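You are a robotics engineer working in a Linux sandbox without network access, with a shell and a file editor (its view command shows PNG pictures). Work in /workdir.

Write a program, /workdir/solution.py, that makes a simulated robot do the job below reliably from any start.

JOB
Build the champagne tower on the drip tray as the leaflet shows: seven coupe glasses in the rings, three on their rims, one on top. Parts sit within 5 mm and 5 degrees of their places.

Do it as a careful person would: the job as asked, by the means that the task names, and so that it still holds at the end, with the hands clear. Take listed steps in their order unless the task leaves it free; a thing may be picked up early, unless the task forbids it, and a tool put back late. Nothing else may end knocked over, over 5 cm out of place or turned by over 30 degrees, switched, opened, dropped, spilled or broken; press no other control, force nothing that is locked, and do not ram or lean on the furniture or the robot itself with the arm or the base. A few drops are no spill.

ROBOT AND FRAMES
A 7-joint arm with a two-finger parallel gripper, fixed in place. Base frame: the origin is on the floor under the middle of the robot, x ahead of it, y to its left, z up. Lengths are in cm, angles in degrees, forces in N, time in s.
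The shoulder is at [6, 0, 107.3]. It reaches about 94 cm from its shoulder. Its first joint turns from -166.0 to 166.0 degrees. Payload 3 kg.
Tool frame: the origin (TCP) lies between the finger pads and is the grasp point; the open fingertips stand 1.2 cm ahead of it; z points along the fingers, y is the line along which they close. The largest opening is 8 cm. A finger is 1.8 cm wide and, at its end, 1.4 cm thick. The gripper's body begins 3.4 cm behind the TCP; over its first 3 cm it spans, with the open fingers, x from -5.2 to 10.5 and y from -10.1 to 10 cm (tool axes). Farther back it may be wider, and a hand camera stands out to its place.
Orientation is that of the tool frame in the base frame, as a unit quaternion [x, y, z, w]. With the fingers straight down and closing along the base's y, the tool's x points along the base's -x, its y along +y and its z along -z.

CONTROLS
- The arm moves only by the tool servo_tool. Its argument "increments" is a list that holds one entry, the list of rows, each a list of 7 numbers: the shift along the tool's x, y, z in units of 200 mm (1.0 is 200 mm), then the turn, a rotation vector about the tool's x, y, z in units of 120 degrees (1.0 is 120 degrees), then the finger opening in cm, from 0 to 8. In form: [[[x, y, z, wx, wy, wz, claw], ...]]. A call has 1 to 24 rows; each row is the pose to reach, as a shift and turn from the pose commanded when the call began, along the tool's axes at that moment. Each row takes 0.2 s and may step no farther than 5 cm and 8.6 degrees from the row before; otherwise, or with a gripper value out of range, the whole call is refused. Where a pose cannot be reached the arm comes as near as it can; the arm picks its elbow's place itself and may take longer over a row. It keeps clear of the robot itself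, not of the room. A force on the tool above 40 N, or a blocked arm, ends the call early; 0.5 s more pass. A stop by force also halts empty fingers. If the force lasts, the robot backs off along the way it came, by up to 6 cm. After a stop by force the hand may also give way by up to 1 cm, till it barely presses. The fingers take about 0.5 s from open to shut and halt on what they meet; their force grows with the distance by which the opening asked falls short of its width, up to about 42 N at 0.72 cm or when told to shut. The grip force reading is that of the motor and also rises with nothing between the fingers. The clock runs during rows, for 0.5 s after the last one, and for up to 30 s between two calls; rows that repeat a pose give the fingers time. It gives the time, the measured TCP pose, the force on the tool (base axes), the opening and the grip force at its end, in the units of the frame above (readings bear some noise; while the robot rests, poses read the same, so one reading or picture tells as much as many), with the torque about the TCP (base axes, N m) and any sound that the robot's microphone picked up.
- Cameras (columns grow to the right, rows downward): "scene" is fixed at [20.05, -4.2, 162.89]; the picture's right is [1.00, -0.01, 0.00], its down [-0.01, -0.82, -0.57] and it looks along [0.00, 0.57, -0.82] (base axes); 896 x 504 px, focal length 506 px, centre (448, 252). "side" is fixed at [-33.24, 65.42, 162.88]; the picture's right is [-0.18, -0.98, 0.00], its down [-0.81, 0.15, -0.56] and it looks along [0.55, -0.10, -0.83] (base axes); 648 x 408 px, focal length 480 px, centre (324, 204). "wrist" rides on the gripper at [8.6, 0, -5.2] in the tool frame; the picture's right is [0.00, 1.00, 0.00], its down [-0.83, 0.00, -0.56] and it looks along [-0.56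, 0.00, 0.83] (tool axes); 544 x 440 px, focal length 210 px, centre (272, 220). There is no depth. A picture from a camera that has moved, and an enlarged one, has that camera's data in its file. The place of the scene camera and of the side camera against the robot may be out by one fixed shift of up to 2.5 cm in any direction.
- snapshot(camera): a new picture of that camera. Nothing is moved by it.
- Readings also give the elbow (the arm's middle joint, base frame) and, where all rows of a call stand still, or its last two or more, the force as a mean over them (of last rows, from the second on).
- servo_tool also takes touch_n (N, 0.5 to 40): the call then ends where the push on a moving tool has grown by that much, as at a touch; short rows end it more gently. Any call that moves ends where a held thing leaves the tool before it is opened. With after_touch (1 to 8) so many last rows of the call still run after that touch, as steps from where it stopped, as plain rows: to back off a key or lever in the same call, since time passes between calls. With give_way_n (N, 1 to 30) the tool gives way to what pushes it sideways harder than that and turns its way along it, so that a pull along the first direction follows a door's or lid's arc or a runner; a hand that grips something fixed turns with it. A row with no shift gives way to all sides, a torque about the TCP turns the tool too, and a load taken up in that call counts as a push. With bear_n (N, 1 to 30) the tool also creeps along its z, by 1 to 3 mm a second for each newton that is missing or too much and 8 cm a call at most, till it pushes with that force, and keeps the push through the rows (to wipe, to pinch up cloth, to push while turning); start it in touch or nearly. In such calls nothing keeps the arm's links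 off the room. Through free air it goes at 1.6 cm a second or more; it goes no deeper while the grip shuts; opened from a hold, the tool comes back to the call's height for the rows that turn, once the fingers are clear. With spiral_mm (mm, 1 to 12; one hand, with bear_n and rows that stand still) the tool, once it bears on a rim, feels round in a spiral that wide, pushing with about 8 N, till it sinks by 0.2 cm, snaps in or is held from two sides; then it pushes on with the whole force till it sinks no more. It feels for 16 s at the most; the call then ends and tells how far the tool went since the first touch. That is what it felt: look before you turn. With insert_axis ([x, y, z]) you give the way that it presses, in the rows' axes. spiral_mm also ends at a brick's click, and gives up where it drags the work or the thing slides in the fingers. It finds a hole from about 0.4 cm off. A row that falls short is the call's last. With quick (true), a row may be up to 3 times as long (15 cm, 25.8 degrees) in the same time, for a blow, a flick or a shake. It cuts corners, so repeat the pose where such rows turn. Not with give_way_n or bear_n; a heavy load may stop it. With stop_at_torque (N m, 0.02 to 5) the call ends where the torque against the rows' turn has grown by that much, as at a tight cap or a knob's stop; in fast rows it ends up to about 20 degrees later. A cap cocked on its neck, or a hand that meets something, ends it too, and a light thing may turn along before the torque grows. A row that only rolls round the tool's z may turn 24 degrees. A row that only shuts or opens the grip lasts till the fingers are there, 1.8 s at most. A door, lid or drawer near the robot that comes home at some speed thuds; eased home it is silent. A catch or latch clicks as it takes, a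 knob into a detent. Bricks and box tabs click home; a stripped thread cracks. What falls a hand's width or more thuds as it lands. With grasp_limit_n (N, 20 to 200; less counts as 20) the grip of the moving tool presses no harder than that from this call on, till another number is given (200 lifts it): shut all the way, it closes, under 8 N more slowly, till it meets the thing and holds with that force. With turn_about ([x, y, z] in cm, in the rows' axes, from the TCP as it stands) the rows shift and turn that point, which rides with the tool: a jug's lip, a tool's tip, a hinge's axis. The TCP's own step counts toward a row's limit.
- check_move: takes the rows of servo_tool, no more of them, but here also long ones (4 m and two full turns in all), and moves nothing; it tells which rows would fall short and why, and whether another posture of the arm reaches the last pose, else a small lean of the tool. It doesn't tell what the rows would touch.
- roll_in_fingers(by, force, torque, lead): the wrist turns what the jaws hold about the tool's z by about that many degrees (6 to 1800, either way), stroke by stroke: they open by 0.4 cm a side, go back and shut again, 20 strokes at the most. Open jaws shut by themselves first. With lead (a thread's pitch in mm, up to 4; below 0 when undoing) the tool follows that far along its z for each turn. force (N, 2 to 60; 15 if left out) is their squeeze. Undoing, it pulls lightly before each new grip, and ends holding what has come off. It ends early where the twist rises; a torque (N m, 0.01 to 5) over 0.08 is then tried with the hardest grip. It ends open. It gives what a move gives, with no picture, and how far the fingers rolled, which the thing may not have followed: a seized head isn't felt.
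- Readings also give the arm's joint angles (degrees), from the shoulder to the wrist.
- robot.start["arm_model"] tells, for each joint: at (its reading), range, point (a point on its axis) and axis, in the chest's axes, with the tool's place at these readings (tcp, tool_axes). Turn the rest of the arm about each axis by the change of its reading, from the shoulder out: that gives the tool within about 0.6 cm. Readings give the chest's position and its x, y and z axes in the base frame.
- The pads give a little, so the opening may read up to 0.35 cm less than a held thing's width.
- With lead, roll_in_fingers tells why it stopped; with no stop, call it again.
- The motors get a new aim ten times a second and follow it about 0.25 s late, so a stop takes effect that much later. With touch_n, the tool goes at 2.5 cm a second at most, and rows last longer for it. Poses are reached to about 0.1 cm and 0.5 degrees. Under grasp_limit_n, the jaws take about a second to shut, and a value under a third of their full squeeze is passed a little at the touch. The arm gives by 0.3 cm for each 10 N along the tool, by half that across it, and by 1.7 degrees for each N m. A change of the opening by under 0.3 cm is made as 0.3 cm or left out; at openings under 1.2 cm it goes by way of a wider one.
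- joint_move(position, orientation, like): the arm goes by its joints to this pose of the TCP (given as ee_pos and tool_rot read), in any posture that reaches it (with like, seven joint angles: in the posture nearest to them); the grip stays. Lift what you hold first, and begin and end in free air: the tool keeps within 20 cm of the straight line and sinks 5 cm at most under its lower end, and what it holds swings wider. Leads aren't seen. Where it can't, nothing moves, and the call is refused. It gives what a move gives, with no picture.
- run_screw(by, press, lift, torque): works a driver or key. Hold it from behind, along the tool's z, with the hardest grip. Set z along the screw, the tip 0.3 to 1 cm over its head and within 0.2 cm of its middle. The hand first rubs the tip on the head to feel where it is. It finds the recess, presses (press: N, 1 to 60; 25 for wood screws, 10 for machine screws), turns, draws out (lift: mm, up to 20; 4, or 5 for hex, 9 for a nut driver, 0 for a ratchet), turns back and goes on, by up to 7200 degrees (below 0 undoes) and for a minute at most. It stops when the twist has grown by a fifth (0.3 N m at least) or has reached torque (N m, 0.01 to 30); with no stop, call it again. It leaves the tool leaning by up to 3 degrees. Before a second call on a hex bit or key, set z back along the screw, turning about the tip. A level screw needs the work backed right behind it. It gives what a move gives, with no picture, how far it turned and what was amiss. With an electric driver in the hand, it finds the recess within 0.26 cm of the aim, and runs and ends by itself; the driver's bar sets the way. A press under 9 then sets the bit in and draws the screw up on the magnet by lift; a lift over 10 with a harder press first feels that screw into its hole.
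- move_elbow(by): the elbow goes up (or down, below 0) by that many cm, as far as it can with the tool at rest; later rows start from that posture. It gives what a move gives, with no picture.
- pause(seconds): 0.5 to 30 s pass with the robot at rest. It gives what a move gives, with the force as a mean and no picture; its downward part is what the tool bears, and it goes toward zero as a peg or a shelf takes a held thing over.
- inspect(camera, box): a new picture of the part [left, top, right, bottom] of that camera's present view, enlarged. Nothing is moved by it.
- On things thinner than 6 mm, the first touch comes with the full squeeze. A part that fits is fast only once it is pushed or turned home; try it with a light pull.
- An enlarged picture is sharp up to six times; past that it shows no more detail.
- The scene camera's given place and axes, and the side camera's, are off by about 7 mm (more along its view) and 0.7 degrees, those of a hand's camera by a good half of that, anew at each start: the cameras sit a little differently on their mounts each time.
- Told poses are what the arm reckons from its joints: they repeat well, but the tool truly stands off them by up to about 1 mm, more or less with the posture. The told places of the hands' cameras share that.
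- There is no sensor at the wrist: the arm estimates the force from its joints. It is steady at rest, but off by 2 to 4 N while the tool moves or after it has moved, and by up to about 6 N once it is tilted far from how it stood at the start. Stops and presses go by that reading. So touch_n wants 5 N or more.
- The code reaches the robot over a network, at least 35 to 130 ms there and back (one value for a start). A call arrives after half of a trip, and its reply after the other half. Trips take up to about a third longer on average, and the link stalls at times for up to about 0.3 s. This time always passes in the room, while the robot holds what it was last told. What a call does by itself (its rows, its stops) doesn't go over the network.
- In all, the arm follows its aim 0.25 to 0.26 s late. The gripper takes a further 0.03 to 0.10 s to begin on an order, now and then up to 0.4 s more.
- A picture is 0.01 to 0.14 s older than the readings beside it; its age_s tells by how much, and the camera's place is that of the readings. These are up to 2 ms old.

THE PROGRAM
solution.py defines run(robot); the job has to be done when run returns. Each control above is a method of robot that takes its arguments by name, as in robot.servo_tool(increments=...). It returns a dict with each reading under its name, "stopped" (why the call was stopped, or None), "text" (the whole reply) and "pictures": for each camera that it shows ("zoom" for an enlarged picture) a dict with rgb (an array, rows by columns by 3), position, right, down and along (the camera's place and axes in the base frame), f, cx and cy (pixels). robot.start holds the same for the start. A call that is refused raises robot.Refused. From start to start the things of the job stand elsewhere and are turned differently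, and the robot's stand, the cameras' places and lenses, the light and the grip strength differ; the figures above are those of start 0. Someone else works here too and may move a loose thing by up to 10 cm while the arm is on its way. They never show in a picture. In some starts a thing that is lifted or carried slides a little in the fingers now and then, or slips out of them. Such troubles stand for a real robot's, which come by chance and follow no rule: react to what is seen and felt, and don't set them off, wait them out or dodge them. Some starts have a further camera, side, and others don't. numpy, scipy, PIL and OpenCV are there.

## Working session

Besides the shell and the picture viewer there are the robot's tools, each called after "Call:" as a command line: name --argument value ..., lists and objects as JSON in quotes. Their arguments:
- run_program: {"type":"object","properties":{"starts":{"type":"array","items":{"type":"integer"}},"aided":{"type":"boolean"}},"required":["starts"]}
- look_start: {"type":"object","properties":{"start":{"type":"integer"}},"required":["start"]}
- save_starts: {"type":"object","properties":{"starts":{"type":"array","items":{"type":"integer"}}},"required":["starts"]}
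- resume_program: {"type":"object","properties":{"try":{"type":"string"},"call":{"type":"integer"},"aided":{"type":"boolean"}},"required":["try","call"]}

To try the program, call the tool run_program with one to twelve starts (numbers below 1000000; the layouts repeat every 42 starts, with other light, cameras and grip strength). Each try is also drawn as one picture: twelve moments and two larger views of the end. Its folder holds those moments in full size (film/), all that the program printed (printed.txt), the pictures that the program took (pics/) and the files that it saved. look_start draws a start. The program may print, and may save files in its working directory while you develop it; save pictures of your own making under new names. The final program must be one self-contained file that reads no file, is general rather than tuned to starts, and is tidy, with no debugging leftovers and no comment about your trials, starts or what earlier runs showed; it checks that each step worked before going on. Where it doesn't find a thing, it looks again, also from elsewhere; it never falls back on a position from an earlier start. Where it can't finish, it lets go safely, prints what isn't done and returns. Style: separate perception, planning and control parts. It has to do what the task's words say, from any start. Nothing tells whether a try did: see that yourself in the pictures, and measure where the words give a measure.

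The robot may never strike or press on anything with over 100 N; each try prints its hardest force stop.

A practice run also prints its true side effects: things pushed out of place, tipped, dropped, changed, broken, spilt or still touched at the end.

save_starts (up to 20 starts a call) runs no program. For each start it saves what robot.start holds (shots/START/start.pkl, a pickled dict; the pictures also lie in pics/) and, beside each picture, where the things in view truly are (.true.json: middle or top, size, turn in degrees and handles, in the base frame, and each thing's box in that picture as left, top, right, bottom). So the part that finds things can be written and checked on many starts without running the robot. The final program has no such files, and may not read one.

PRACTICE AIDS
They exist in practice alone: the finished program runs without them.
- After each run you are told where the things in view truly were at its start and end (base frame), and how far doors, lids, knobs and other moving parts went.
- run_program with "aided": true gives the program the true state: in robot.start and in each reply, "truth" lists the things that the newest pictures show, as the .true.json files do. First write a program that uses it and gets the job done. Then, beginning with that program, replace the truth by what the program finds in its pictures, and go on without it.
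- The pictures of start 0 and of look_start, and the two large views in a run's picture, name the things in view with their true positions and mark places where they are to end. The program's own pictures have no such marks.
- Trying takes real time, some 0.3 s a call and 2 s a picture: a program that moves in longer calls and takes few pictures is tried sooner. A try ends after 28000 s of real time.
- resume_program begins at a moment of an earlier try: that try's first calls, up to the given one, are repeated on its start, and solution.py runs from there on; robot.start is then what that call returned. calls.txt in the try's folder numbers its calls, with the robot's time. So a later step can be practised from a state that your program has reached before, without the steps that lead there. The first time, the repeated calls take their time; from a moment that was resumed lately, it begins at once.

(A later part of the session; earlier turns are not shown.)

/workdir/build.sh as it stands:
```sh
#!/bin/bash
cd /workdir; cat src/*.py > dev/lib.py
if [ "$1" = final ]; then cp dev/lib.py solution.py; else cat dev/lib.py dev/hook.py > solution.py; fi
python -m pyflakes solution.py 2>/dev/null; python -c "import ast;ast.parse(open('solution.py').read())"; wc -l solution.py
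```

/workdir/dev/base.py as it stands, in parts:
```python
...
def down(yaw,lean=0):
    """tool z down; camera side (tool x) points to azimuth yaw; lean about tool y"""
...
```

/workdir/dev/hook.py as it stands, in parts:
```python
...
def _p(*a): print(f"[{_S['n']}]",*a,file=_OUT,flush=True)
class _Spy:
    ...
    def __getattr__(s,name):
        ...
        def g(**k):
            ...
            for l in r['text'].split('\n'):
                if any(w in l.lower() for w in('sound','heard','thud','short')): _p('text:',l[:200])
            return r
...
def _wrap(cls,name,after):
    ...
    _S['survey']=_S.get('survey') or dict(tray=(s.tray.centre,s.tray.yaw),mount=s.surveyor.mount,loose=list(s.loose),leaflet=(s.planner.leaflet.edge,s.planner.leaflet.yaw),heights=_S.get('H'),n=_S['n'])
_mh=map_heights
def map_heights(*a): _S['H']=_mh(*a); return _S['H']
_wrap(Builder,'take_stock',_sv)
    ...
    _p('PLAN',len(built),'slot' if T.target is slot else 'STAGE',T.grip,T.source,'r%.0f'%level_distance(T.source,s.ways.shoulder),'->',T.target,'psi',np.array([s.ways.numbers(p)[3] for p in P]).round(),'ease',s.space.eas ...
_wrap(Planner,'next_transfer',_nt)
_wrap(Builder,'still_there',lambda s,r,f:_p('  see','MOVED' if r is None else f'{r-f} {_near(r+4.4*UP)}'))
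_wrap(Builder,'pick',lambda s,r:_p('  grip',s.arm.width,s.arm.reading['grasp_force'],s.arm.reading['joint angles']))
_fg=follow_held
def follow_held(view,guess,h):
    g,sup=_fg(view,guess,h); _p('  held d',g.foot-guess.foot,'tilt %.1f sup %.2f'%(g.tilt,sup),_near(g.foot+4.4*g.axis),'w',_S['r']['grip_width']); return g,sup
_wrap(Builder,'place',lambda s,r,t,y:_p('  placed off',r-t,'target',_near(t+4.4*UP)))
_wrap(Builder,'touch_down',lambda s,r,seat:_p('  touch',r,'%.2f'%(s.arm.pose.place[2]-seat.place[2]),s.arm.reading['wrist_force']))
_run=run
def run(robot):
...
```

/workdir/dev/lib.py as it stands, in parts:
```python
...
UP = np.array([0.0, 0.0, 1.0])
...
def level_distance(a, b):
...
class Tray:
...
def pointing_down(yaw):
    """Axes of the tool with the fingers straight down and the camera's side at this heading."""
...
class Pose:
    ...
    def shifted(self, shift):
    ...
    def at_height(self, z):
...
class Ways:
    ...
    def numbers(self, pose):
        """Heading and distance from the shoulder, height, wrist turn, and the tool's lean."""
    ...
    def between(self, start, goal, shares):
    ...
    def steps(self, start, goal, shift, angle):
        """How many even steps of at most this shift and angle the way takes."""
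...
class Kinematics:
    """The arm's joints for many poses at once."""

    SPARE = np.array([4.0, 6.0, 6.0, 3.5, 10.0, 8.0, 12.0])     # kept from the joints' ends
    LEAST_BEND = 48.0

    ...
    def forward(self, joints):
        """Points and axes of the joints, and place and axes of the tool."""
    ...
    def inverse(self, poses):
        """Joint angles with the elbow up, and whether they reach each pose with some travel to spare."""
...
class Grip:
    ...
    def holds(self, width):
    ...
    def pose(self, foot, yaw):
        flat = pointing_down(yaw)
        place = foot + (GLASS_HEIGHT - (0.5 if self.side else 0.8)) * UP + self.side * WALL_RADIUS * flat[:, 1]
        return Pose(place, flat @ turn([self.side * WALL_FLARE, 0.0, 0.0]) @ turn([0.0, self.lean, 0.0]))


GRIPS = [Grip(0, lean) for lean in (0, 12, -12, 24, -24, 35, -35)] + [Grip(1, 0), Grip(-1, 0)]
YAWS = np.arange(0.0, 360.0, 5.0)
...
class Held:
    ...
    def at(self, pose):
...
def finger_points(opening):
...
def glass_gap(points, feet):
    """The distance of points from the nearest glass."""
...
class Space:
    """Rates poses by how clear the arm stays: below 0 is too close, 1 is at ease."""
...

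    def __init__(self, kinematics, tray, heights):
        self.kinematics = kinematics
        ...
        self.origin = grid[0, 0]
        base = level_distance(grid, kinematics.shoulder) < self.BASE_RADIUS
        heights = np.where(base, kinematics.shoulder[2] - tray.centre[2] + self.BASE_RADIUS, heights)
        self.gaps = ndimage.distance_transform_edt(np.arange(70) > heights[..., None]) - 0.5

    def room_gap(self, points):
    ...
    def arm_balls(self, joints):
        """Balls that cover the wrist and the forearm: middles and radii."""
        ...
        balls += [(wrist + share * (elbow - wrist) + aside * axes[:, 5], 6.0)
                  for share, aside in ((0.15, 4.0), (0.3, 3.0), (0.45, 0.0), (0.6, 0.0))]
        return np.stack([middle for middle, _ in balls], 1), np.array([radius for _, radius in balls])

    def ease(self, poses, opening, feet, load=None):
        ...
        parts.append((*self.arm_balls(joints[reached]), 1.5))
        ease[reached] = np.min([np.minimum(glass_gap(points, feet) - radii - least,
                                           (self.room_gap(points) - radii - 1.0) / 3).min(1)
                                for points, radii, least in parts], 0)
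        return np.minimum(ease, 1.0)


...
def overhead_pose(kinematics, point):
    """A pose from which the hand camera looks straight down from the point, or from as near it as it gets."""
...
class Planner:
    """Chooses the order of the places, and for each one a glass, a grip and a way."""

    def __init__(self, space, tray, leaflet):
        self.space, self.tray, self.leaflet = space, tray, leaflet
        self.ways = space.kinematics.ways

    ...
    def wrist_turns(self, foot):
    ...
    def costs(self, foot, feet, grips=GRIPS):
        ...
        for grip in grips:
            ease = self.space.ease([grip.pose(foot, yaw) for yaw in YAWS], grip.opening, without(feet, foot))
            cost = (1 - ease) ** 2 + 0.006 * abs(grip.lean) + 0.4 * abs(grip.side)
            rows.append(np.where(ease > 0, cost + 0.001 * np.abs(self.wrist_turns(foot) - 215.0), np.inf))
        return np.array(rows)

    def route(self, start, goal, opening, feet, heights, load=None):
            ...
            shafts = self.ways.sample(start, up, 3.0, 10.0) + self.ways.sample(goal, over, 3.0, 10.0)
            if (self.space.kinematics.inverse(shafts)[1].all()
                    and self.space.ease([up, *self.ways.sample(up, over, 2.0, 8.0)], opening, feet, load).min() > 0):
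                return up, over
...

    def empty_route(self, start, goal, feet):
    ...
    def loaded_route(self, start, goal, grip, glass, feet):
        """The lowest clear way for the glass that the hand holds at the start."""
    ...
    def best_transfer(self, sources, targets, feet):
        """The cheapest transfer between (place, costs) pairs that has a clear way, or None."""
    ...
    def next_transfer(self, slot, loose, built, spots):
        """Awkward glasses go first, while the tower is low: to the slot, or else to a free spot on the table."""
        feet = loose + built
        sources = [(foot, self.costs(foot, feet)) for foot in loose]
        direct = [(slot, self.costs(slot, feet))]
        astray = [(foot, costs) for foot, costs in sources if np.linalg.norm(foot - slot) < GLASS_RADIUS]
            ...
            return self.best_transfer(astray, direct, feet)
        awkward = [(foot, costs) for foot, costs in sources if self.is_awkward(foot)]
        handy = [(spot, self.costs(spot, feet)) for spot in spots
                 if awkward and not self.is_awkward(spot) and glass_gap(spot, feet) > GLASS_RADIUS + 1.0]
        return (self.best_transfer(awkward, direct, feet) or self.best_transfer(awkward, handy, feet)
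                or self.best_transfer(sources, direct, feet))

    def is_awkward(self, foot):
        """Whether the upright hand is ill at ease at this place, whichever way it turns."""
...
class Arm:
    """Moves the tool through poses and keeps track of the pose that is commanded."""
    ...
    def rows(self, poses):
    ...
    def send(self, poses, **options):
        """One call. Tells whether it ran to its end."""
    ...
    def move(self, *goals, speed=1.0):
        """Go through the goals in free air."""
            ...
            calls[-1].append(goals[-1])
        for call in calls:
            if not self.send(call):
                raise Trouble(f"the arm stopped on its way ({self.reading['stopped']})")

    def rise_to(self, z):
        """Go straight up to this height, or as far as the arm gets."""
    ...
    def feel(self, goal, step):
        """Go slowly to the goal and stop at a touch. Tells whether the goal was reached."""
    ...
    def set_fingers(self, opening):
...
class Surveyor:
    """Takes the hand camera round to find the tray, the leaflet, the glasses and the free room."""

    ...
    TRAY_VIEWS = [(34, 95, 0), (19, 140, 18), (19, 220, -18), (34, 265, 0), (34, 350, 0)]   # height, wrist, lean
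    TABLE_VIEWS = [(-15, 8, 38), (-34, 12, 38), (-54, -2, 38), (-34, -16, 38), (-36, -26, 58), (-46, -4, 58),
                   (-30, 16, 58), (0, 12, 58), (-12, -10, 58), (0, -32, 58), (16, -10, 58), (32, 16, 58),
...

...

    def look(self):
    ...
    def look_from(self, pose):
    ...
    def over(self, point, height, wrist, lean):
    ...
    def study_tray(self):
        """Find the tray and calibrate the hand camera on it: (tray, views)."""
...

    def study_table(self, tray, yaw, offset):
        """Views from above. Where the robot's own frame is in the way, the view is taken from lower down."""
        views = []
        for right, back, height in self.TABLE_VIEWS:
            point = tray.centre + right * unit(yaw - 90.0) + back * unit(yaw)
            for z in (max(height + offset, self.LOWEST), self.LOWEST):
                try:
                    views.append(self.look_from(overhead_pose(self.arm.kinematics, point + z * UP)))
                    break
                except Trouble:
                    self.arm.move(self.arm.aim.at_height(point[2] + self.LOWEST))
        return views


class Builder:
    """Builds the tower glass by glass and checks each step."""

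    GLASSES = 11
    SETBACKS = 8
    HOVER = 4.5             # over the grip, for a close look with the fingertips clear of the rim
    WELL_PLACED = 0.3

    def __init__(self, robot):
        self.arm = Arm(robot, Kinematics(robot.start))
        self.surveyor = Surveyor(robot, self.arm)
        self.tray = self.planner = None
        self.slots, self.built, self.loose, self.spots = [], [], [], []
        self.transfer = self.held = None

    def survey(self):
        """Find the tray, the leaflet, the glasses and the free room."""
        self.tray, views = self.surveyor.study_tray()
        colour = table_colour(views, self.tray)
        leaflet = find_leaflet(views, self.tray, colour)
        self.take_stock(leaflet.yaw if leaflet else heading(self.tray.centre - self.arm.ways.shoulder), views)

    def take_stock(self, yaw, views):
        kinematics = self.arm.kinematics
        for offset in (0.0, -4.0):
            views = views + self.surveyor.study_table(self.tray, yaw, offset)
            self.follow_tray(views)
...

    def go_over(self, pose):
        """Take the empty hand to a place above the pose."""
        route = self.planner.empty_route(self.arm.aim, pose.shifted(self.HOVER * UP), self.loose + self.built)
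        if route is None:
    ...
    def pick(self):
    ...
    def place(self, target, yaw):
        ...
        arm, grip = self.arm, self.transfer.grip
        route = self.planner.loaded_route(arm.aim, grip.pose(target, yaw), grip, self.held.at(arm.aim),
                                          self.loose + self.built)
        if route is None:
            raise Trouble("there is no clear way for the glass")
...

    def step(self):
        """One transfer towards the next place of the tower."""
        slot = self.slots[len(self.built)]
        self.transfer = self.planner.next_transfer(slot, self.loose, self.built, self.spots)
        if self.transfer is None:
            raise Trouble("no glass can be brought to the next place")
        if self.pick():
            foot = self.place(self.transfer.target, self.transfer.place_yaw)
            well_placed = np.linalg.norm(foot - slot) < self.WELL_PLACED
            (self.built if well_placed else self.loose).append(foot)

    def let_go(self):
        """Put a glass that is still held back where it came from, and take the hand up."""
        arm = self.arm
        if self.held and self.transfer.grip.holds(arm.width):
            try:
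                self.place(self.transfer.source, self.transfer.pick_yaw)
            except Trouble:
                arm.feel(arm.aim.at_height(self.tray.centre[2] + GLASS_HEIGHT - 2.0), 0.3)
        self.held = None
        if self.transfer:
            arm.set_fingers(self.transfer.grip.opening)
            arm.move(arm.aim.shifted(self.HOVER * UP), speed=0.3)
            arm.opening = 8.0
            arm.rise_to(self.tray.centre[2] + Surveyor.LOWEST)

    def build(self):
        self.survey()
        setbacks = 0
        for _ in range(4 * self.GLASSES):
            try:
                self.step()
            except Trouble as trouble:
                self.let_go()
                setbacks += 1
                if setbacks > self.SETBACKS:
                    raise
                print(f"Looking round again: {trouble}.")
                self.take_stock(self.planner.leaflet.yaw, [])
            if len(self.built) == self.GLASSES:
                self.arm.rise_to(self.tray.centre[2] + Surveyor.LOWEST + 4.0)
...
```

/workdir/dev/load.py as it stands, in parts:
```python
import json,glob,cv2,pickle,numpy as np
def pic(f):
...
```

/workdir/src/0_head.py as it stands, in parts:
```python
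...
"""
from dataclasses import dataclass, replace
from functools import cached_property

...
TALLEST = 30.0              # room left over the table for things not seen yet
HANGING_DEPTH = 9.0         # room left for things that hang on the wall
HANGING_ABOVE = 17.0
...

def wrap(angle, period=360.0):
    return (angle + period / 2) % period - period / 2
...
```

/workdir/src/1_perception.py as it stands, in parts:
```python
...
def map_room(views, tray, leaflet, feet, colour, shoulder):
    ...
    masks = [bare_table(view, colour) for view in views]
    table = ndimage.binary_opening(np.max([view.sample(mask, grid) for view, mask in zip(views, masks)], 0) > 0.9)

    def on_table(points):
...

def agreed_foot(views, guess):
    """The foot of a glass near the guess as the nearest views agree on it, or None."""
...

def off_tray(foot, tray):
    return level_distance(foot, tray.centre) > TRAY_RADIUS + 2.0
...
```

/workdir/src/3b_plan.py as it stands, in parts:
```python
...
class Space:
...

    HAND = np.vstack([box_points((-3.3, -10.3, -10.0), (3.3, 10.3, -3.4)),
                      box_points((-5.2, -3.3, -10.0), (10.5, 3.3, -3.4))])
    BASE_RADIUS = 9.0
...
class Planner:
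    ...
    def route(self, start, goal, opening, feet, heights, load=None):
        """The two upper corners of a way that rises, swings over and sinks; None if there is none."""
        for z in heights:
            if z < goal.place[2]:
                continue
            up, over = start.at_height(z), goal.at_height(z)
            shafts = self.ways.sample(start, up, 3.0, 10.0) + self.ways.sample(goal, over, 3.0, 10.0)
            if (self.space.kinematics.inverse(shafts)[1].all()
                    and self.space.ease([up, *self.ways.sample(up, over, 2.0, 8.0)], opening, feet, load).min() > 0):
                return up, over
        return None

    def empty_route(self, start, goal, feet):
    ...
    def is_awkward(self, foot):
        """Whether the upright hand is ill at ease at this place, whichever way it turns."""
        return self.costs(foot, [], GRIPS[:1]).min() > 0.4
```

```bash
cd /workdir && python - <<'E'
import sys; sys.path.insert(0,'dev')
from load import *
from lib import *
from mont import montage
ims=[]
for run in ('012_start6','012_start4'):
    L=log(run); S=L['survey']; tray=Tray(*S['tray']); F=pics(run)[-17:]; V=[View(pic(f),S['mount']) for f in F]
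    V=sorted(V,key=lambda v:level_distance(v.place,tray.centre))[:6]
    for v in (V[0],V[2]):
        x,y=v.project(tray.centre+9*UP)[0].astype(int)
        c=v.rgb[max(0,y-90):y+90,max(0,x-90):x+90]
        ims.append(cv2.resize(c[...,::-1].astype(np.uint8),(450,450),interpolation=cv2.INTER_CUBIC))
montage(ims,'v/m.png',4)
E
grep -c "def map_room" src/1_perception.py
```

```text
1
```

View /workdir/v/m.png

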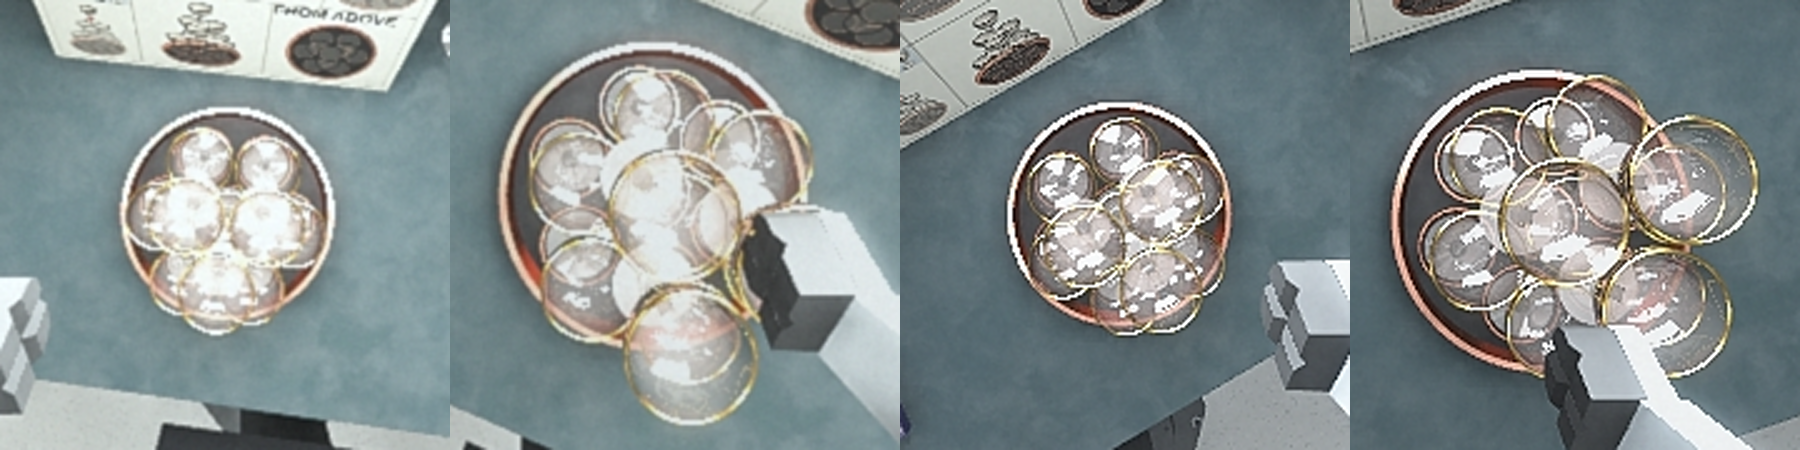

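```bash
cd /workdir && python - <<'E'
def edit(p,pairs):
    s=open(p).read()
    for a,b in pairs:
        assert s.count(a)==1,(p,a,s.count(a))
        s=s.replace(a,b)
    open(p,'w').write(s)

edit('src/0_head.py',[('HANGING_DEPTH = 9.0         #','HANGING_DEPTH = 10.0        #')])
s=open('src/1_perception.py').read()
a=s.index('def agreed_foot'); b=s.index('def off_tray')
s=s[:a]+'''def agreed_foot(views, guess, votes):
    """The foot of a glass near the guess if so many views agree on it, else None."""
    feet = [foot for foot, support in (fit_standing(view, guess) for view in views) if support > 0.4]
    agreeing = [foot for foot in feet if level_distance(foot, np.median(feet, 0)) < 0.3]
    return np.mean(agreeing, 0) if len(agreeing) >= votes else None


'''+s[b:]
open('src/1_perception.py','w').write(s)
edit('src/1_perception.py',[
('''    table = ndimage.binary_opening(np.max([view.sample(mask, grid) for view, mask in zip(views, masks)], 0) > 0.9)
''','''    patches, _ = ndimage.label(ndimage.binary_opening(
        np.max([view.sample(mask, grid) for view, mask in zip(views, masks)], 0) > 0.9))
    table = (patches > 0) & (np.bincount(patches.ravel())[patches] > 200)
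''')])

edit('src/3a_kin.py',[('LEAST_BEND = 48.0','LEAST_BEND = 35.0')])

edit('src/3b_plan.py',[
('''        flat = pointing_down(yaw)
        place = foot + (GLASS_HEIGHT - (0.5 if self.side else 0.8)) * UP + self.side * WALL_RADIUS * flat[:, 1]
''','''        """A tool that leans far stays short of the glass's middle, which keeps the palm off the rim."""
        flat, short = pointing_down(yaw), max(0.0, abs(self.lean) - 30.0) / 35.0
        place = foot + (GLASS_HEIGHT - (0.5 if self.side else 0.8)) * UP + self.side * WALL_RADIUS * flat[:, 1]
        place = place + short * (UP - np.sign(self.lean) * flat[:, 0])
'''),
('(0, 12, -12, 24, -24, 35, -35)]','(0, 12, -12, 24, -24, 35, -35, 44, -44, 52)]'),
('''    def __init__(self, kinematics, tray, heights):''','''    def __init__(self, kinematics, tray, room):'''),
('''        base = level_distance(grid, kinematics.shoulder) < self.BASE_RADIUS
        heights = np.where(base, kinematics.shoulder[2] - tray.centre[2] + self.BASE_RADIUS, heights)
        self.gaps = ndimage.distance_transform_edt(np.arange(70) > heights[..., None]) - 0.5
''','''        base = level_distance(grid, kinematics.shoulder)[..., None] < self.BASE_RADIUS
        base = base & (tray.centre[2] + np.arange(ROOM_HEIGHT) < kinematics.shoulder[2] + self.BASE_RADIUS)
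        self.gaps = ndimage.distance_transform_edt(~(room | base)) - 0.5
'''),
('((0.15, 4.0), (0.3, 3.0), (0.45, 0.0), (0.6, 0.0))]','((0.15, 4.0), (0.3, 3.0), (0.45, 0.0), (0.6, 0.0), (0.8, 0.0), (1.0, 0.0))]'),
('''        ease[reached] = np.min([np.minimum(glass_gap(points, feet) - radii - least,
                                           (self.room_gap(points) - radii - 1.0) / 3).min(1)
                                for points, radii, least in parts], 0)
        return np.minimum(ease, 1.0)
''','''        ease[reached] = np.min([np.minimum(glass_gap(points, feet) - radii - least,
                                           (self.room_gap(points) - radii - 1.0) / 3).min(1)
                                for points, radii, least in parts], 0)
        return np.minimum(ease, np.clip((joints[:, 3] - Kinematics.LEAST_BEND) / 20.0, 0.0, 1.0))
'''),
('''    def __init__(self, space, tray, leaflet):
        self.space, self.tray, self.leaflet = space, tray, leaflet
''','''    def __init__(self, space, tray, leaflet, shunned):
        """Poses near the shunned ones, at which something went wrong, are the last to be chosen."""
        self.space, self.tray, self.leaflet, self.shunned = space, tray, leaflet, shunned
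'''),
('''            ease = self.space.ease([grip.pose(foot, yaw) for yaw in YAWS], grip.opening, without(feet, foot))
            cost = (1 - ease) ** 2 + 0.006 * abs(grip.lean) + 0.4 * abs(grip.side)
''','''            poses = [grip.pose(foot, yaw) for yaw in YAWS]
            ease = self.space.ease(poses, grip.opening, without(feet, foot))
            cost = (1 - ease) ** 2 + 0.006 * abs(grip.lean) + 0.4 * abs(grip.side)
            for bad in self.shunned:
                if np.linalg.norm(bad.place - poses[0].place) < 2 * GLASS_RADIUS:
                    twists = turn_vector(bad.axes.T @ np.array([pose.axes for pose in poses]))
                    cost += np.clip(1.5 - np.linalg.norm(twists, axis=1) / 40.0, 0.0, None)
'''),
('''            if (self.space.kinematics.inverse(shafts)[1].all()
''','''            if (self.space.ease(shafts, opening, []).min() > -0.3
'''),
('''        awkward = [(foot, costs) for foot, costs in sources if self.is_awkward(foot)]
''','''        awkward = [(foot, costs) for foot, costs in sources if self.is_awkward(foot)]
        blocking = [(foot, costs + 0.04 * min((level_distance(foot, other) for other, _ in awkward), default=0.0))
                    for foot, costs in sources]
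'''),
('or self.best_transfer(sources, direct, feet))','or self.best_transfer(blocking, direct, feet))'),
('''        """Awkward glasses go first, while the tower is low: to the slot, or else to a free spot on the table."""''',
'''        """Awkward glasses go first, while the tower is low: to the slot, or else to a free spot on the table.

        While they can't be taken, the glasses near them go first.
        """'''),
])

edit('src/4_control.py',[
('''        for call in calls:
            if not self.send(call):
                raise Trouble(f"the arm stopped on its way ({self.reading['stopped']})")
''','''        way = [self.aim]
        for call in calls:
            way += call
            if not self.send(call):
                reason = self.reading["stopped"] or "out of reach"
                self.back_off(way)
                raise Trouble(f"the arm stopped on its way ({reason})")

    def back_off(self, way):
        """Return a little along a way that was cut short."""
        reached = np.argmin([self.ways.steps(self.aim, pose, 4.5, 7.8) for pose in way])
        self.send(self.ways.sample(self.aim, way[max(0, reached - 2)], 1.0, 3.0)[:self.ROWS])

    def can_reach(self, goal):
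        """Whether the way to the goal is clear of the robot's own frame."""
        way = self.ways.between(self.aim, goal, np.arange(1, 13) / 12)
        return "every row is in reach" in self.robot.check_move(increments=self.rows(way))["text"]
'''),
])

s=open('src/5_job.py').read()
a=s.index('    def study_table(self'); b=s.index('    def go_over(self')
s=s[:a]+'''    def study_table(self, tray, yaw, offset):
        """Views from above. Where the robot's own frame is in the way, the view is taken from lower down."""
        views = []
        for right, back, height in self.TABLE_VIEWS:
            point = tray.centre + right * unit(yaw - 90.0) + back * unit(yaw)
            poses = (overhead_pose(self.arm.kinematics, point + z * UP)
                     for z in (max(height + offset, self.LOWEST), self.LOWEST))
            pose = next(filter(self.arm.can_reach, poses), None)
            if pose is not None:
                with suppress(Trouble):
                    views.append(self.look_from(pose))
        return views

    def study_tower(self, tray):
        """Enlarged views of the tray and what stands on it."""
        outline = np.array([circle(tray.centre + tier * GLASS_HEIGHT * UP, radius)
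                            for tier, radius in enumerate((TRAY_RADIUS + 2.0, 13.0, 9.5, 5.0))])
        views = []
        self.arm.rise_to(tray.centre[2] + self.LOWEST)
        for wrist in self.TOWER_VIEWS:
            box = self.look_from(self.over(tray.centre, self.LOWEST, wrist, 0.0)).box(outline, 4)
            views.append(View(self.robot.inspect(camera="wrist", box=box)["pictures"]["zoom"], self.mount))
        return views


class Builder:
    """Builds the tower glass by glass and checks each step."""

    GLASSES = 11
    FULL_TIERS = (7, 10, 11)
    SETBACKS = 8
    HOVER = 4.5             # over the grip, for a close look with the fingertips clear of the rim
    WELL_PLACED = 0.3

    def __init__(self, robot):
        self.arm = Arm(robot, Kinematics(robot.start))
        self.surveyor = Surveyor(robot, self.arm)
        self.tray = self.planner = None
        self.slots, self.loose, self.spots, self.shunned = [], [], [], []
        self.built = {}     # feet, by the index of their slot
        self.transfer = self.held = None

    @property
    def feet(self):
        return self.loose + list(self.built.values())

    def survey(self):
        """Find the tray, the leaflet, the glasses and the free room."""
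        self.tray, views = self.surveyor.study_tray()
        leaflet = find_leaflet(views, self.tray, table_colour(views, self.tray))
        self.take_stock(leaflet.yaw if leaflet else heading(self.tray.centre - self.arm.ways.shoulder), views)

    def take_stock(self, yaw, views):
        """Find the loose glasses and the free room, with a second round if something is missing."""
        kinematics, astray = self.arm.kinematics, self.check_tower() if self.slots else []
        for offset in (0.0, -4.0):
            views = views + self.surveyor.study_table(self.tray, yaw, offset)
            colour = table_colour(views, self.tray)
            self.loose, leaflet = gather_glasses(views, self.tray) + astray, find_leaflet(views, self.tray, colour)
            if leaflet and len(self.feet) >= self.GLASSES:
                break
        if leaflet is None:
            raise Trouble("the leaflet was not found")
        room = map_room(views, self.tray, leaflet, self.loose, colour, kinematics.shoulder)
        self.planner = Planner(Space(kinematics, self.tray, room), self.tray, leaflet, self.shunned)
        if not self.built:
            self.slots = self.planner.slots()

    def check_tower(self):
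        """See which places are filled. Gives the glasses that stand amiss in theirs."""
        views = self.surveyor.study_tower(self.tray)
        if not any(agreed_foot(views, foot, 2) is not None for foot in self.built.values()):
            self.follow_tray(views)
        built, astray = {}, []
        for index, slot in reversed(list(enumerate(self.slots))):
            foot = agreed_foot(views, slot, 1 if index in self.built else 2)
            if any(stands_on(upper, slot) for upper in [*built.values(), *astray]):
                built[index] = self.built.get(index, slot)
            elif foot is not None and level_distance(foot, slot) > 1.5 * self.WELL_PLACED:
                astray.append(foot)
            elif foot is not None:
                built[index] = foot
        self.built = built
        return astray

    def follow_tray(self, views):
        """If the tray has been moved, move the tower's places with it."""
        old = self.tray
        if any(tray_in_place(view, old) for view in views):
            return
        view = self.surveyor.look()
        found = find_tray(view, old.centre, 20.0, old.centre[2:])
        if found is None:
            raise Trouble("the drip tray is gone")
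        spin = wrap(found.yaw - old.yaw, 60.0)
        self.tray = Tray(found.centre, old.yaw + spin)
        self.slots = [found.centre + turn(spin * UP) @ (slot - old.centre) for slot in self.slots]
        views[:] = self.surveyor.study_tower(self.tray)

'''+s[b:]
a=s.index('    def step(self'); 
s=s[:a]+'''    def step(self):
        """One transfer towards the next place of the tower. Tells whether there was one to make."""
        index = min(set(range(self.GLASSES)) - set(self.built))
        self.transfer = self.planner.next_transfer(self.slots[index], self.loose, list(self.built.values()), self.spots)
        if self.transfer is None:
            return False
        if self.pick():
            foot = self.place(self.transfer.target, self.transfer.place_yaw)
            self.transfer = None
            if np.linalg.norm(foot - self.slots[index]) > self.WELL_PLACED:
                self.loose.append(foot)
            else:
                self.built[index] = foot
                self.confirm_tier()
        return True

    def confirm_tier(self):
        count = len(self.built)
        if count in self.FULL_TIERS:
            self.loose += self.check_tower()
            if len(self.built) < count:
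                raise Trouble("the tower is not as it was built")

    def let_go(self):
        """Put a glass that is still held back where it came from, and take the hand up."""
        arm, transfer = self.arm, self.transfer
        if transfer is None:
            return
        self.shunned.append(transfer.grip.pose(transfer.target, transfer.place_yaw) if self.held
                            else transfer.grip.pose(transfer.source, transfer.pick_yaw))
        if self.held and transfer.grip.holds(arm.width):
            with suppress(Trouble):
                self.place(transfer.source, transfer.pick_yaw)
        if self.held and transfer.grip.holds(arm.width):
            arm.feel(arm.aim.at_height(self.tray.centre[2] + GLASS_HEIGHT - 2.0), 0.3)
        self.held = self.transfer = None
        arm.set_fingers(max(arm.opening, transfer.grip.opening))
        with suppress(Trouble):
            arm.move(arm.aim.shifted(self.HOVER * UP), speed=0.3)
            arm.opening = 8.0
            arm.rise_to(self.tray.centre[2] + Surveyor.LOWEST)

    def build(self):
        self.survey()
        setbacks, just_looked = 0, True
        for _ in range(4 * self.GLASSES):
            try:
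                if len(self.built) == self.GLASSES:
                    self.arm.rise_to(self.tray.centre[2] + Surveyor.LOWEST + 6.0)
                    return
                if not self.step():
                    setbacks += just_looked * self.SETBACKS // 2
                    raise Trouble("no glass can be brought to the next place")
                just_looked = False
            except Trouble as trouble:
                self.let_go()
                setbacks, just_looked = setbacks + 1, True
                if setbacks > self.SETBACKS:
                    raise
                print(f"Looking round again: {trouble}.")
                self.take_stock(self.planner.leaflet.yaw, [])
        raise Trouble("the glasses don't stay in their places")


def run(robot):
    builder = Builder(robot)
    try:
        builder.build()
    except (Trouble, robot.Refused) as trouble:
        with suppress(robot.Refused):
            builder.let_go()
        print(f"Not done: {trouble}; {len(builder.built)} of {Builder.GLASSES} glasses stand in the tower.")
    else:
        print("The tower stands.")
'''
s=s.replace('self.loose + self.built','self.feet')
s=s.replace('''    TABLE_VIEWS = [(-15''','''    TOWER_VIEWS = (110.0, 220.0, 330.0)     # wrist
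    TABLE_VIEWS = [(-15''')
s=s.replace('''        route = self.planner.loaded_route(arm.aim, grip.pose(target, yaw), grip, self.held.at(arm.aim),
                                          self.feet)
''','''        route = self.planner.loaded_route(arm.aim, grip.pose(target, yaw), grip, self.held.at(arm.aim), self.feet)
''')
open('src/5_job.py','w').write(s)
edit('src/0_head.py',[('from dataclasses import dataclass, replace\n','from contextlib import suppress\nfrom dataclasses import dataclass\n'),
('''def wrap(angle''','''def stands_on(upper, lower):
    return abs(upper[2] - lower[2] - GLASS_HEIGHT) < 1.0 and level_distance(upper, lower) < 1.5 * GLASS_RADIUS


def wrap(angle''')])
edit('dev/hook.py',[('_mh=map_heights\ndef map_heights(*a): _S[\'H\']=_mh(*a); return _S[\'H\']','_mh=map_room\ndef map_room(*a): R=_mh(*a); _S[\'H\']=np.packbits(R); return R'),
("_wrap(Planner,'next_transfer',_nt)","""_wrap(Planner,'next_transfer',_nt)
_ct=Surveyor.study_tower
def _st(s,tray): _S['tv']=_ct(s,tray); return _S['tv']
Surveyor.study_tower=_st
def _cht(s,r):
    _p('TOWER',sorted(s.built),'astray',r,'tray',[tray_in_place(v,s.tray) for v in _S['tv']])
    _p('   sup',' '.join('%d:'%i+'/'.join('%.0f'%(100*fit_standing(v,sl)[1]) for v in _S['tv']) for i,sl in enumerate(s.slots)))
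    _p('   off',np.array([level_distance(f,s.slots[i]) for i,f in sorted(s.built.items())]))
_wrap(Builder,'check_tower',_cht)"""),
("if any(w in l.lower() for w in('sound','heard','thud','short')): _p('text:',l[:200])","if any(w in l.lower() for w in('sound','heard','thud','short','microphone')): _p('check:' if name=='check_move' else 'text:',l[:200])")])
E
./build.sh; cat > dev/t_plan.py <<'E'
"""offline planning on a logged survey: python dev/t_plan.py 012_start4 [moved glass x y]"""
import sys,pickle,time,glob; sys.path.insert(0,'dev'); sys.path.insert(0,'.')
from lib import *; from load import *
np.set_printoptions(precision=1,suppress=True,linewidth=200)
def setup(run):
    L=log(run); S=L['survey']; tray=Tray(*S['tray']); K=Kinematics(L['start']); lf=Leaflet(*S['leaflet']); loose=list(S['loose'])
    if S['heights'].ndim==1: R=np.unpackbits(S['heights'])[:141*141*70].reshape(141,141,70)>0
    else:
        V=[View(pic(f),S['mount']) for f in pics(run)[1:24]]; R=map_room(V,tray,lf,loose,table_colour(V,tray),K.shoulder)
    return Planner(Space(K,tray,R),tray,lf,[]),loose,K
def plan(P,loose,K,verbose=True):
    slots=P.slots(); built=[]; spots=[]
    for slot in slots:
        for _ in range(5):
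            t=time.time(); T=P.next_transfer(slot,loose,built,spots)
            if T is None: print('NONE',len(built),np.array(loose)); return
            a,b=T.grip.pose(T.source,T.pick_yaw),T.grip.pose(T.target,T.place_yaw); f=without(loose+built,T.source)
            r=P.loaded_route(a,b,T.grip,Glass(T.source,UP),f)
            e=P.empty_route(P.ways.pose(np.array([heading(slot-K.shoulder),50,110,200,0,0,0.])),a.shifted(4.5*UP),loose+built)
            if verbose: print('  ',len(built),'stage' if T.target is not slot else '     ',T.grip,'r %.0f'%level_distance(T.source,K.shoulder),'psi %.0f %.0f'%(K.ways.numbers(a)[3],K.ways.numbers(b)[3]),P.space.ease([a,b],T.grip.opening,f),'z %.0f'%r[0].place[2],'e',e and e[0].place[2].round(),'%.1fs'%(time.time()-t))
            loose=without(loose,T.source); spots=without(spots,T.source)+[T.source]
            if T.target is slot: built.append(slot); break
            loose.append(T.target)
if __name__=='__main__':
    P,loose,K=setup(sys.argv[1])
    if len(sys.argv)>2:
        p=np.array([float(sys.argv[2]),float(sys.argv[3]),loose[0][2]]); loose=without(loose,min(loose,key=lambda f:level_distance(f,p)))+[p]
    plan(P,loose,K)
E
python dev/t_plan.py 012_start4 94.8 11.5 & python dev/t_plan.py 012_start6 > /tmp/o6; wait; cat /tmp/o6
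```

```text
1369 solution.py
   0       Grip(side=0, lean=0) r 77 psi 213 214 [1. 1.] z 86 e 108.0 2.6s
   1       Grip(side=0, lean=0) r 67 psi 187 206 [1. 1.] z 94 e 108.0 2.7s
   2       Grip(side=0, lean=0) r 62 psi 156 156 [1. 1.] z 94 e 108.0 2.7s
   3       Grip(side=0, lean=0) r 51 psi 211 210 [1. 1.] z 94 e 108.0 2.8s
   4       Grip(side=0, lean=0) r 40 psi 253 254 [1. 1.] z 94 e 108.0 3.0s
   5       Grip(side=0, lean=0) r 59 psi 141 142 [1. 1.] z 94 e 108.0 3.0s
   6       Grip(side=1, lean=0) r 46 psi 208 210 [1. 1.] z 94 e 108.0 3.0s
   7       Grip(side=0, lean=0) r 48 psi 215 217 [1. 1.] z 94 e 108.0 2.8s
   8       Grip(side=0, lean=0) r 74 psi 132 135 [0.8 1. ] z 102 e 108.0 2.9s
   9       Grip(side=0, lean=0) r 34 psi 213 211 [0.7 1. ] z 102 e 108.0 2.9s
NONE 10 [[94.8 11.5 74.1]]
   0       Grip(side=0, lean=35) r 24 psi 215 213 [1. 1.] z 86 e 108.0 2.6s
   1       Grip(side=0, lean=-24) r 68 psi 234 220 [0.6 1. ] z 95 e 108.0 2.5s
   2       Grip(side=0, lean=35) r 27 psi 95 108 [0.6 1. ] z 94 e 108.0 2.3s
   3       Grip(side=0, lean=0) r 57 psi 171 170 [1. 1.] z 93 e 108.0 2.2s
   4       Grip(side=0, lean=0) r 76 psi 217 217 [1. 1.] z 93 e 108.0 2.0s
   5       Grip(side=0, lean=0) r 45 psi 262 265 [1. 1.] z 93 e 108.0 1.9s
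   6       Grip(side=1, lean=0) r 64 psi 187 185 [1. 1.] z 94 e 108.0 1.6s
   7       Grip(side=0, lean=0) r 50 psi 213 214 [1. 1.] z 94 e 108.0 1.3s
   8       Grip(side=0, lean=0) r 55 psi 216 215 [1. 1.] z 102 e 108.0 1.2s
   9       Grip(side=0, lean=0) r 35 psi 161 161 [0.9 1. ] z 102 e 108.0 0.9s
   10       Grip(side=0, lean=0) r 38 psi 113 113 [0.8 1. ] z 103 e 108.0 0.5s
```

```bash
cd /workdir && cat > dev/why.py <<'E'
import sys; sys.path.insert(0,'dev')
from t_plan import *
def why(P,K,foot,feet):
    S=P.space
    for g in GRIPS:
        poses=[g.pose(foot,y) for y in YAWS]; j,ok=K.inverse(poses); e=S.ease(poses,g.opening,without(feet,foot))
        if not ok.any(): continue
        i=e.argmax(); _,_,pl,ax=K.forward(j[i:i+1]); b,r=S.arm_balls(j[i:i+1])
        H=pl[0]+S.HAND@ax[0].T; Fi=pl[0]+finger_points(8)@ax[0].T
        print(g,ok.sum(),'psi %.0f'%P.wrist_turns(foot)[i],'ease %.2f'%e[i],'j',j[i],'room: hand %.1f fing %.1f'%(S.room_gap(H).min(),S.room_gap(Fi).min()),'at',S.HAND[S.room_gap(H).argmin()],H[S.room_gap(H).argmin()],'balls',S.room_gap(b[0])-r)
if __name__=='__main__':
    P,loose,K=setup(sys.argv[1]); p=np.array([float(sys.argv[2]),float(sys.argv[3]),loose[0][2]]); why(P,K,p,[])
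E
python dev/why.py 012_start4 94.8 11.5
```

```text
Grip(side=0, lean=35) 5 psi 348 ease -0.41 j [   7.9   80.8    0.    35.6  -14.7   30.1 -156.6] room: hand -0.2 fing 3.4 at [ 3.3 10.3 -3.4] [94.5  1.2 86.9] balls [ 7.5  9.5 11.8  8.3 12.9 14.5 16.2 18.3 19.8 21.7 17.1]
Grip(side=0, lean=-35) 6 psi 168 ease -0.41 j [  7.9  80.8   0.   35.6 -14.7  30.1  23.4] room: hand -0.2 fing 3.4 at [ -3.3 -10.3  -3.4] [94.5  1.2 86.9] balls [ 7.5  9.5 11.8  8.3 12.9 14.5 16.2 18.3 19.8 21.7 17.1]
Grip(side=0, lean=44) 8 psi 348 ease -0.17 j [   6.3   75.5    0.    48.4  -32.2   14.9 -140.5] room: hand 0.5 fing 3.4 at [ -1.1 -10.3  -3.4] [92.2 22.1 84.2] balls [ 8.7 11.4 13.3  7.2 11.  12.5 15.1 18.6 20.8 23.7 17.3]
Grip(side=0, lean=-44) 14 psi 168 ease -0.17 j [  6.3  75.5   0.   48.4 -32.2  14.9  39.5] room: hand 0.5 fing 3.4 at [ 1.1 10.3 -3.4] [92.2 22.1 84.2] balls [ 8.7 11.4 13.3  7.2 11.  12.5 15.1 18.6 20.8 23.7 17.3]
Grip(side=0, lean=52) 8 psi 353 ease -0.08 j [   3.8   76.2    0.    49.4  -50.2    3.9 -127.6] room: hand 0.8 fing 3.7 at [ 3.3 10.3 -3.4] [93.5  1.2 87.4] balls [ 9.2 10.7 12.2  5.   8.8 10.5 13.5 17.7 20.  23.1 17.3]
```

```bash
cd /workdir && python - <<'E'
import sys,pickle; sys.path.insert(0,'dev')
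from load import *
from lib import *
from mont import montage
ims=[]
for s,c in ((4,'side'),(7,'side'),(8,'side'),(20,'side'),(23,'side'),(2,'side')):
    S=pickle.load(open(f'shots/{s}/start.pkl','rb')); v=View(S['pictures'][c]); R=Rotation.from_quat(S['tool_rot']).as_matrix(); P=np.array(S['ee_pos'])
    px=lambda p:v.project(P+np.array(p,float)@R.T)[0]
    m,sc=v.project(P-7*R[:,2]); h=int(sc*17); k=600/(2*h)
    M=np.array([[k,0,300-k*m[0]],[0,k,300-k*m[1]]]); im=cv2.warpAffine(np.ascontiguousarray(v.rgb[...,::-1]).astype(np.uint8),M,(600,600),flags=cv2.INTER_CUBIC)
    q=lambda p:((px(p)-m)*k+300).astype(np.int32)
    for z in (-3.4,-10):
        cv2.polylines(im,[q([[-2.2,-10.3,z],[2.2,-10.3,z],[3.3,-4,z],[3.3,4,z],[2.2,10.3,z],[-2.2,10.3,z],[-3.3,4,z],[-3.3,-4,z]])],True,(0,0,255),1)
    ims.append(im)
montage(ims,'v/m.png',3)
E
```

```text
(no output)
```

View /workdir/v/m.png

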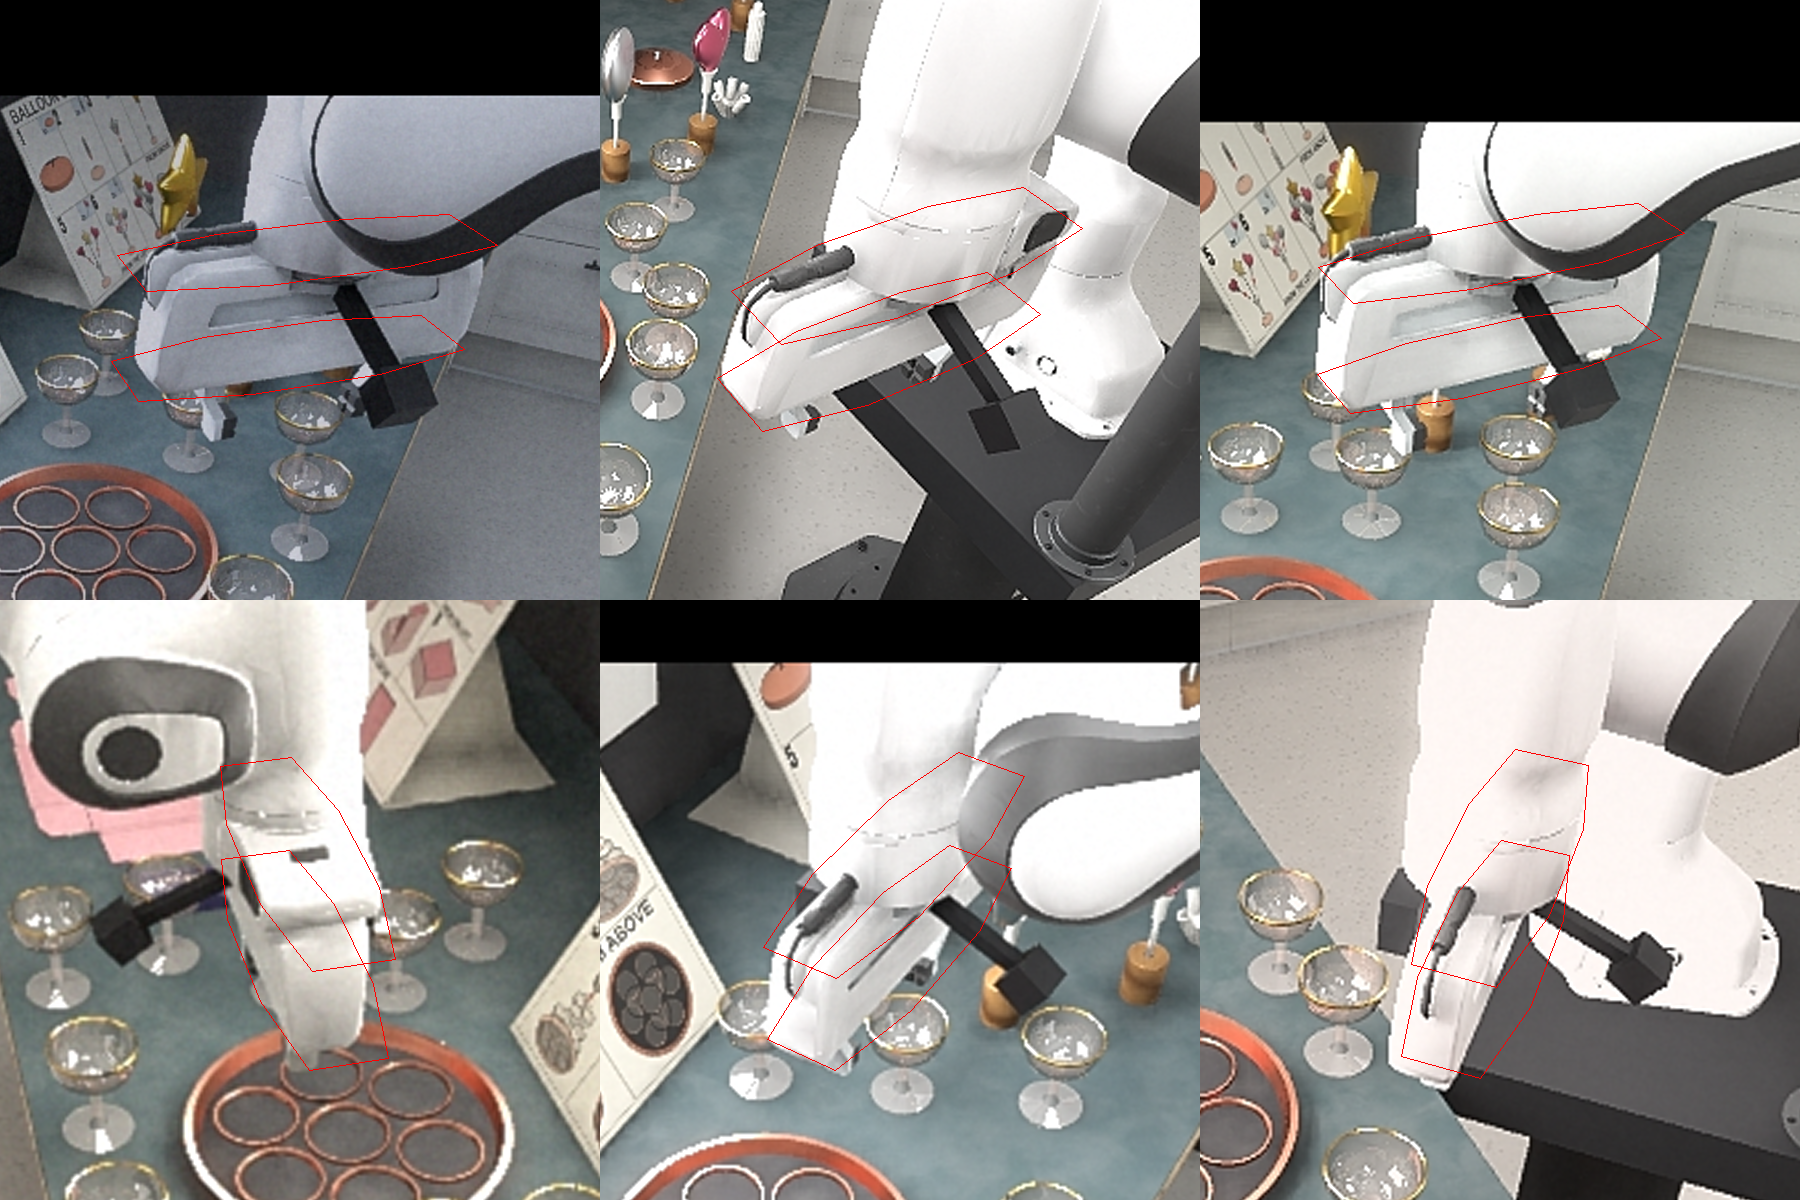

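```bash
cd /workdir && cat > dev/ed.py <<'E'
def edit(p,pairs):
    s=open(p).read()
    for a,b in pairs:
        assert s.count(a)==1,(p,a,s.count(a))
        s=s.replace(a,b)
    open(p,'w').write(s)
E
python - <<'E'
import sys; sys.path.insert(0,'dev')
from ed import edit
edit('src/3b_plan.py',[
('''box_points((-3.3, -10.3, -10.0), (3.3, 10.3, -3.4)),
                      box_points((-5.2, -3.3, -10.0), (10.5, 3.3, -3.4))])''','''box_points((-2.3, -10.3, -10.0), (2.3, 10.3, -3.4)),
                      box_points((-5.2, -3.3, -10.0), (10.5, 3.3, -3.4))])'''),
('(self.room_gap(points) - radii - 1.0) / 3)','(self.room_gap(points) - radii - 0.3) / 3.7)'),
('''cost = (1 - ease) ** 2 + 0.006''','''cost = (1 - ease) ** 2 + 4.0 * np.maximum(0.25 - ease, 0.0) + 0.006'''),
('''        for z in heights:
            if z < goal.place[2]:
                continue
            up, over = start.at_height(z), goal.at_height(z)
            shafts = self.ways.sample(start, up, 3.0, 10.0) + self.ways.sample(goal, over, 3.0, 10.0)
            if (self.space.ease(shafts, opening, []).min() > -0.3
                    and self.space.ease([up, *self.ways.sample(up, over, 2.0, 8.0)], opening, feet, load).min() > 0):
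                return up, over
        return None
''','''        best = (0.0, None)
        for z in heights[heights >= goal.place[2]]:
            up, over = start.at_height(z), goal.at_height(z)
            shafts = self.ways.sample(start, up, 3.0, 10.0) + self.ways.sample(goal, over, 3.0, 10.0)
            ease = min(self.space.ease(shafts, opening, []).min() + 0.1,
                       self.space.ease([up, *self.ways.sample(up, over, 2.0, 8.0)], opening, feet, load).min())
            if ease > best[0]:
                best = (ease, (up, over))
            if ease > 0.35:
                break
        return best[1]
'''),
('''        """The two upper corners of a way that rises, swings over and sinks; None if there is none."""''',
'''        """The upper corners of the first roomy way that rises, swings over and sinks, or else of the roomiest."""'''),
('return self.costs(foot, [], GRIPS[:1]).min() > 0.4','return self.costs(foot, [], GRIPS[:1]).min() > 0.35'),
])
E
./build.sh; python dev/t_plan.py 012_start4 94.8 11.5 & python dev/t_plan.py 012_start6 > /tmp/o6; wait; head -4 /tmp/o6; python dev/why.py 012_start4 94.8 11.5
```

```text
1371 solution.py
   0       Grip(side=0, lean=44) r 90 psi 353 344 [0.1 1. ] z 110 e 100.0 3.0s
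   1       Grip(side=0, lean=0) r 62 psi 216 216 [1. 1.] z 94 e 108.0 2.4s
   2       Grip(side=0, lean=0) r 59 psi 156 156 [1. 1.] z 94 e 108.0 2.2s
   3       Grip(side=0, lean=0) r 48 psi 210 210 [1. 1.] z 94 e 108.0 2.0s
   4       Grip(side=0, lean=0) r 40 psi 253 254 [1. 1.] z 94 e 108.0 1.8s
   5       Grip(side=0, lean=0) r 46 psi 142 142 [1. 1.] z 94 e 108.0 1.6s
   6       Grip(side=1, lean=0) r 51 psi 213 210 [1. 1.] z 94 e 108.0 1.4s
   7       Grip(side=0, lean=0) r 77 psi 218 217 [1. 1.] z 94 e 104.0 1.1s
   8       Grip(side=0, lean=0) r 67 psi 257 255 [1. 1.] z 102 e 108.0 1.0s
   9       Grip(side=0, lean=0) r 34 psi 213 211 [0.7 1. ] z 102 e 108.0 0.8s
   10       Grip(side=0, lean=0) r 74 psi 167 169 [0.7 1. ] z 103 e 108.0 0.5s
   0       Grip(side=0, lean=-24) r 68 psi 234 233 [0.9 1. ] z 99 e 108.0 2.8s
   1       Grip(side=0, lean=-44) r 27 psi 265 225 [0.7 0.9] z 94 e 108.0 3.0s
   2       Grip(side=0, lean=35) r 24 psi 135 108 [1. 1.] z 94 e 108.0 2.3s
   3       Grip(side=0, lean=0) r 57 psi 171 170 [1. 1.] z 93 e 108.0 2.1s
Grip(side=0, lean=35) 5 psi 348 ease 0.01 j [   7.9   80.8    0.    35.6  -14.7   30.1 -156.6] room: hand 0.3 fing 3.4 at [ -0.8 -10.3  -3.4] [93.  22.  84.6] balls [ 7.5  9.5 11.8  8.3 12.9 14.5 16.2 18.3 19.8 21.7 17.1]
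Grip(side=0, lean=-35) 6 psi 168 ease 0.01 j [  7.9  80.8   0.   35.6 -14.7  30.1  23.4] room: hand 0.3 fing 3.4 at [ 0.8 10.3 -3.4] [93.  22.  84.6] balls [ 7.5  9.5 11.8  8.3 12.9 14.5 16.2 18.3 19.8 21.7 17.1]
Grip(side=0, lean=44) 8 psi 353 ease 0.08 j [   6.3   75.3    0.    50.1  -22.3   11.7 -153.6] room: hand 0.6 fing 3.4 at [ 2.3 10.3 -3.4] [93.7  1.2 86.5] balls [ 8.2 10.6 12.   7.3 10.7 12.4 15.  18.3 20.6 23.7 17.3]
Grip(side=0, lean=-44) 14 psi 173 ease 0.08 j [  6.3  75.3   0.   50.1 -22.3  11.7  26.4] room: hand 0.6 fing 3.4 at [ -2.3 -10.3  -3.4] [93.7  1.2 86.5] balls [ 8.2 10.5 12.   7.3 10.7 12.4 15.  18.3 20.6 23.7 17.3]
Grip(side=0, lean=52) 8 psi 353 ease 0.27 j [   3.8   76.2    0.    49.4  -50.2    3.9 -127.6] room: hand 1.3 fing 3.7 at [  0.8 -10.3  -3.4] [92.  21.8 85.4] balls [ 9.2 10.7 12.2  5.   8.8 10.5 13.5 17.7 20.  23.1 17.3]
```

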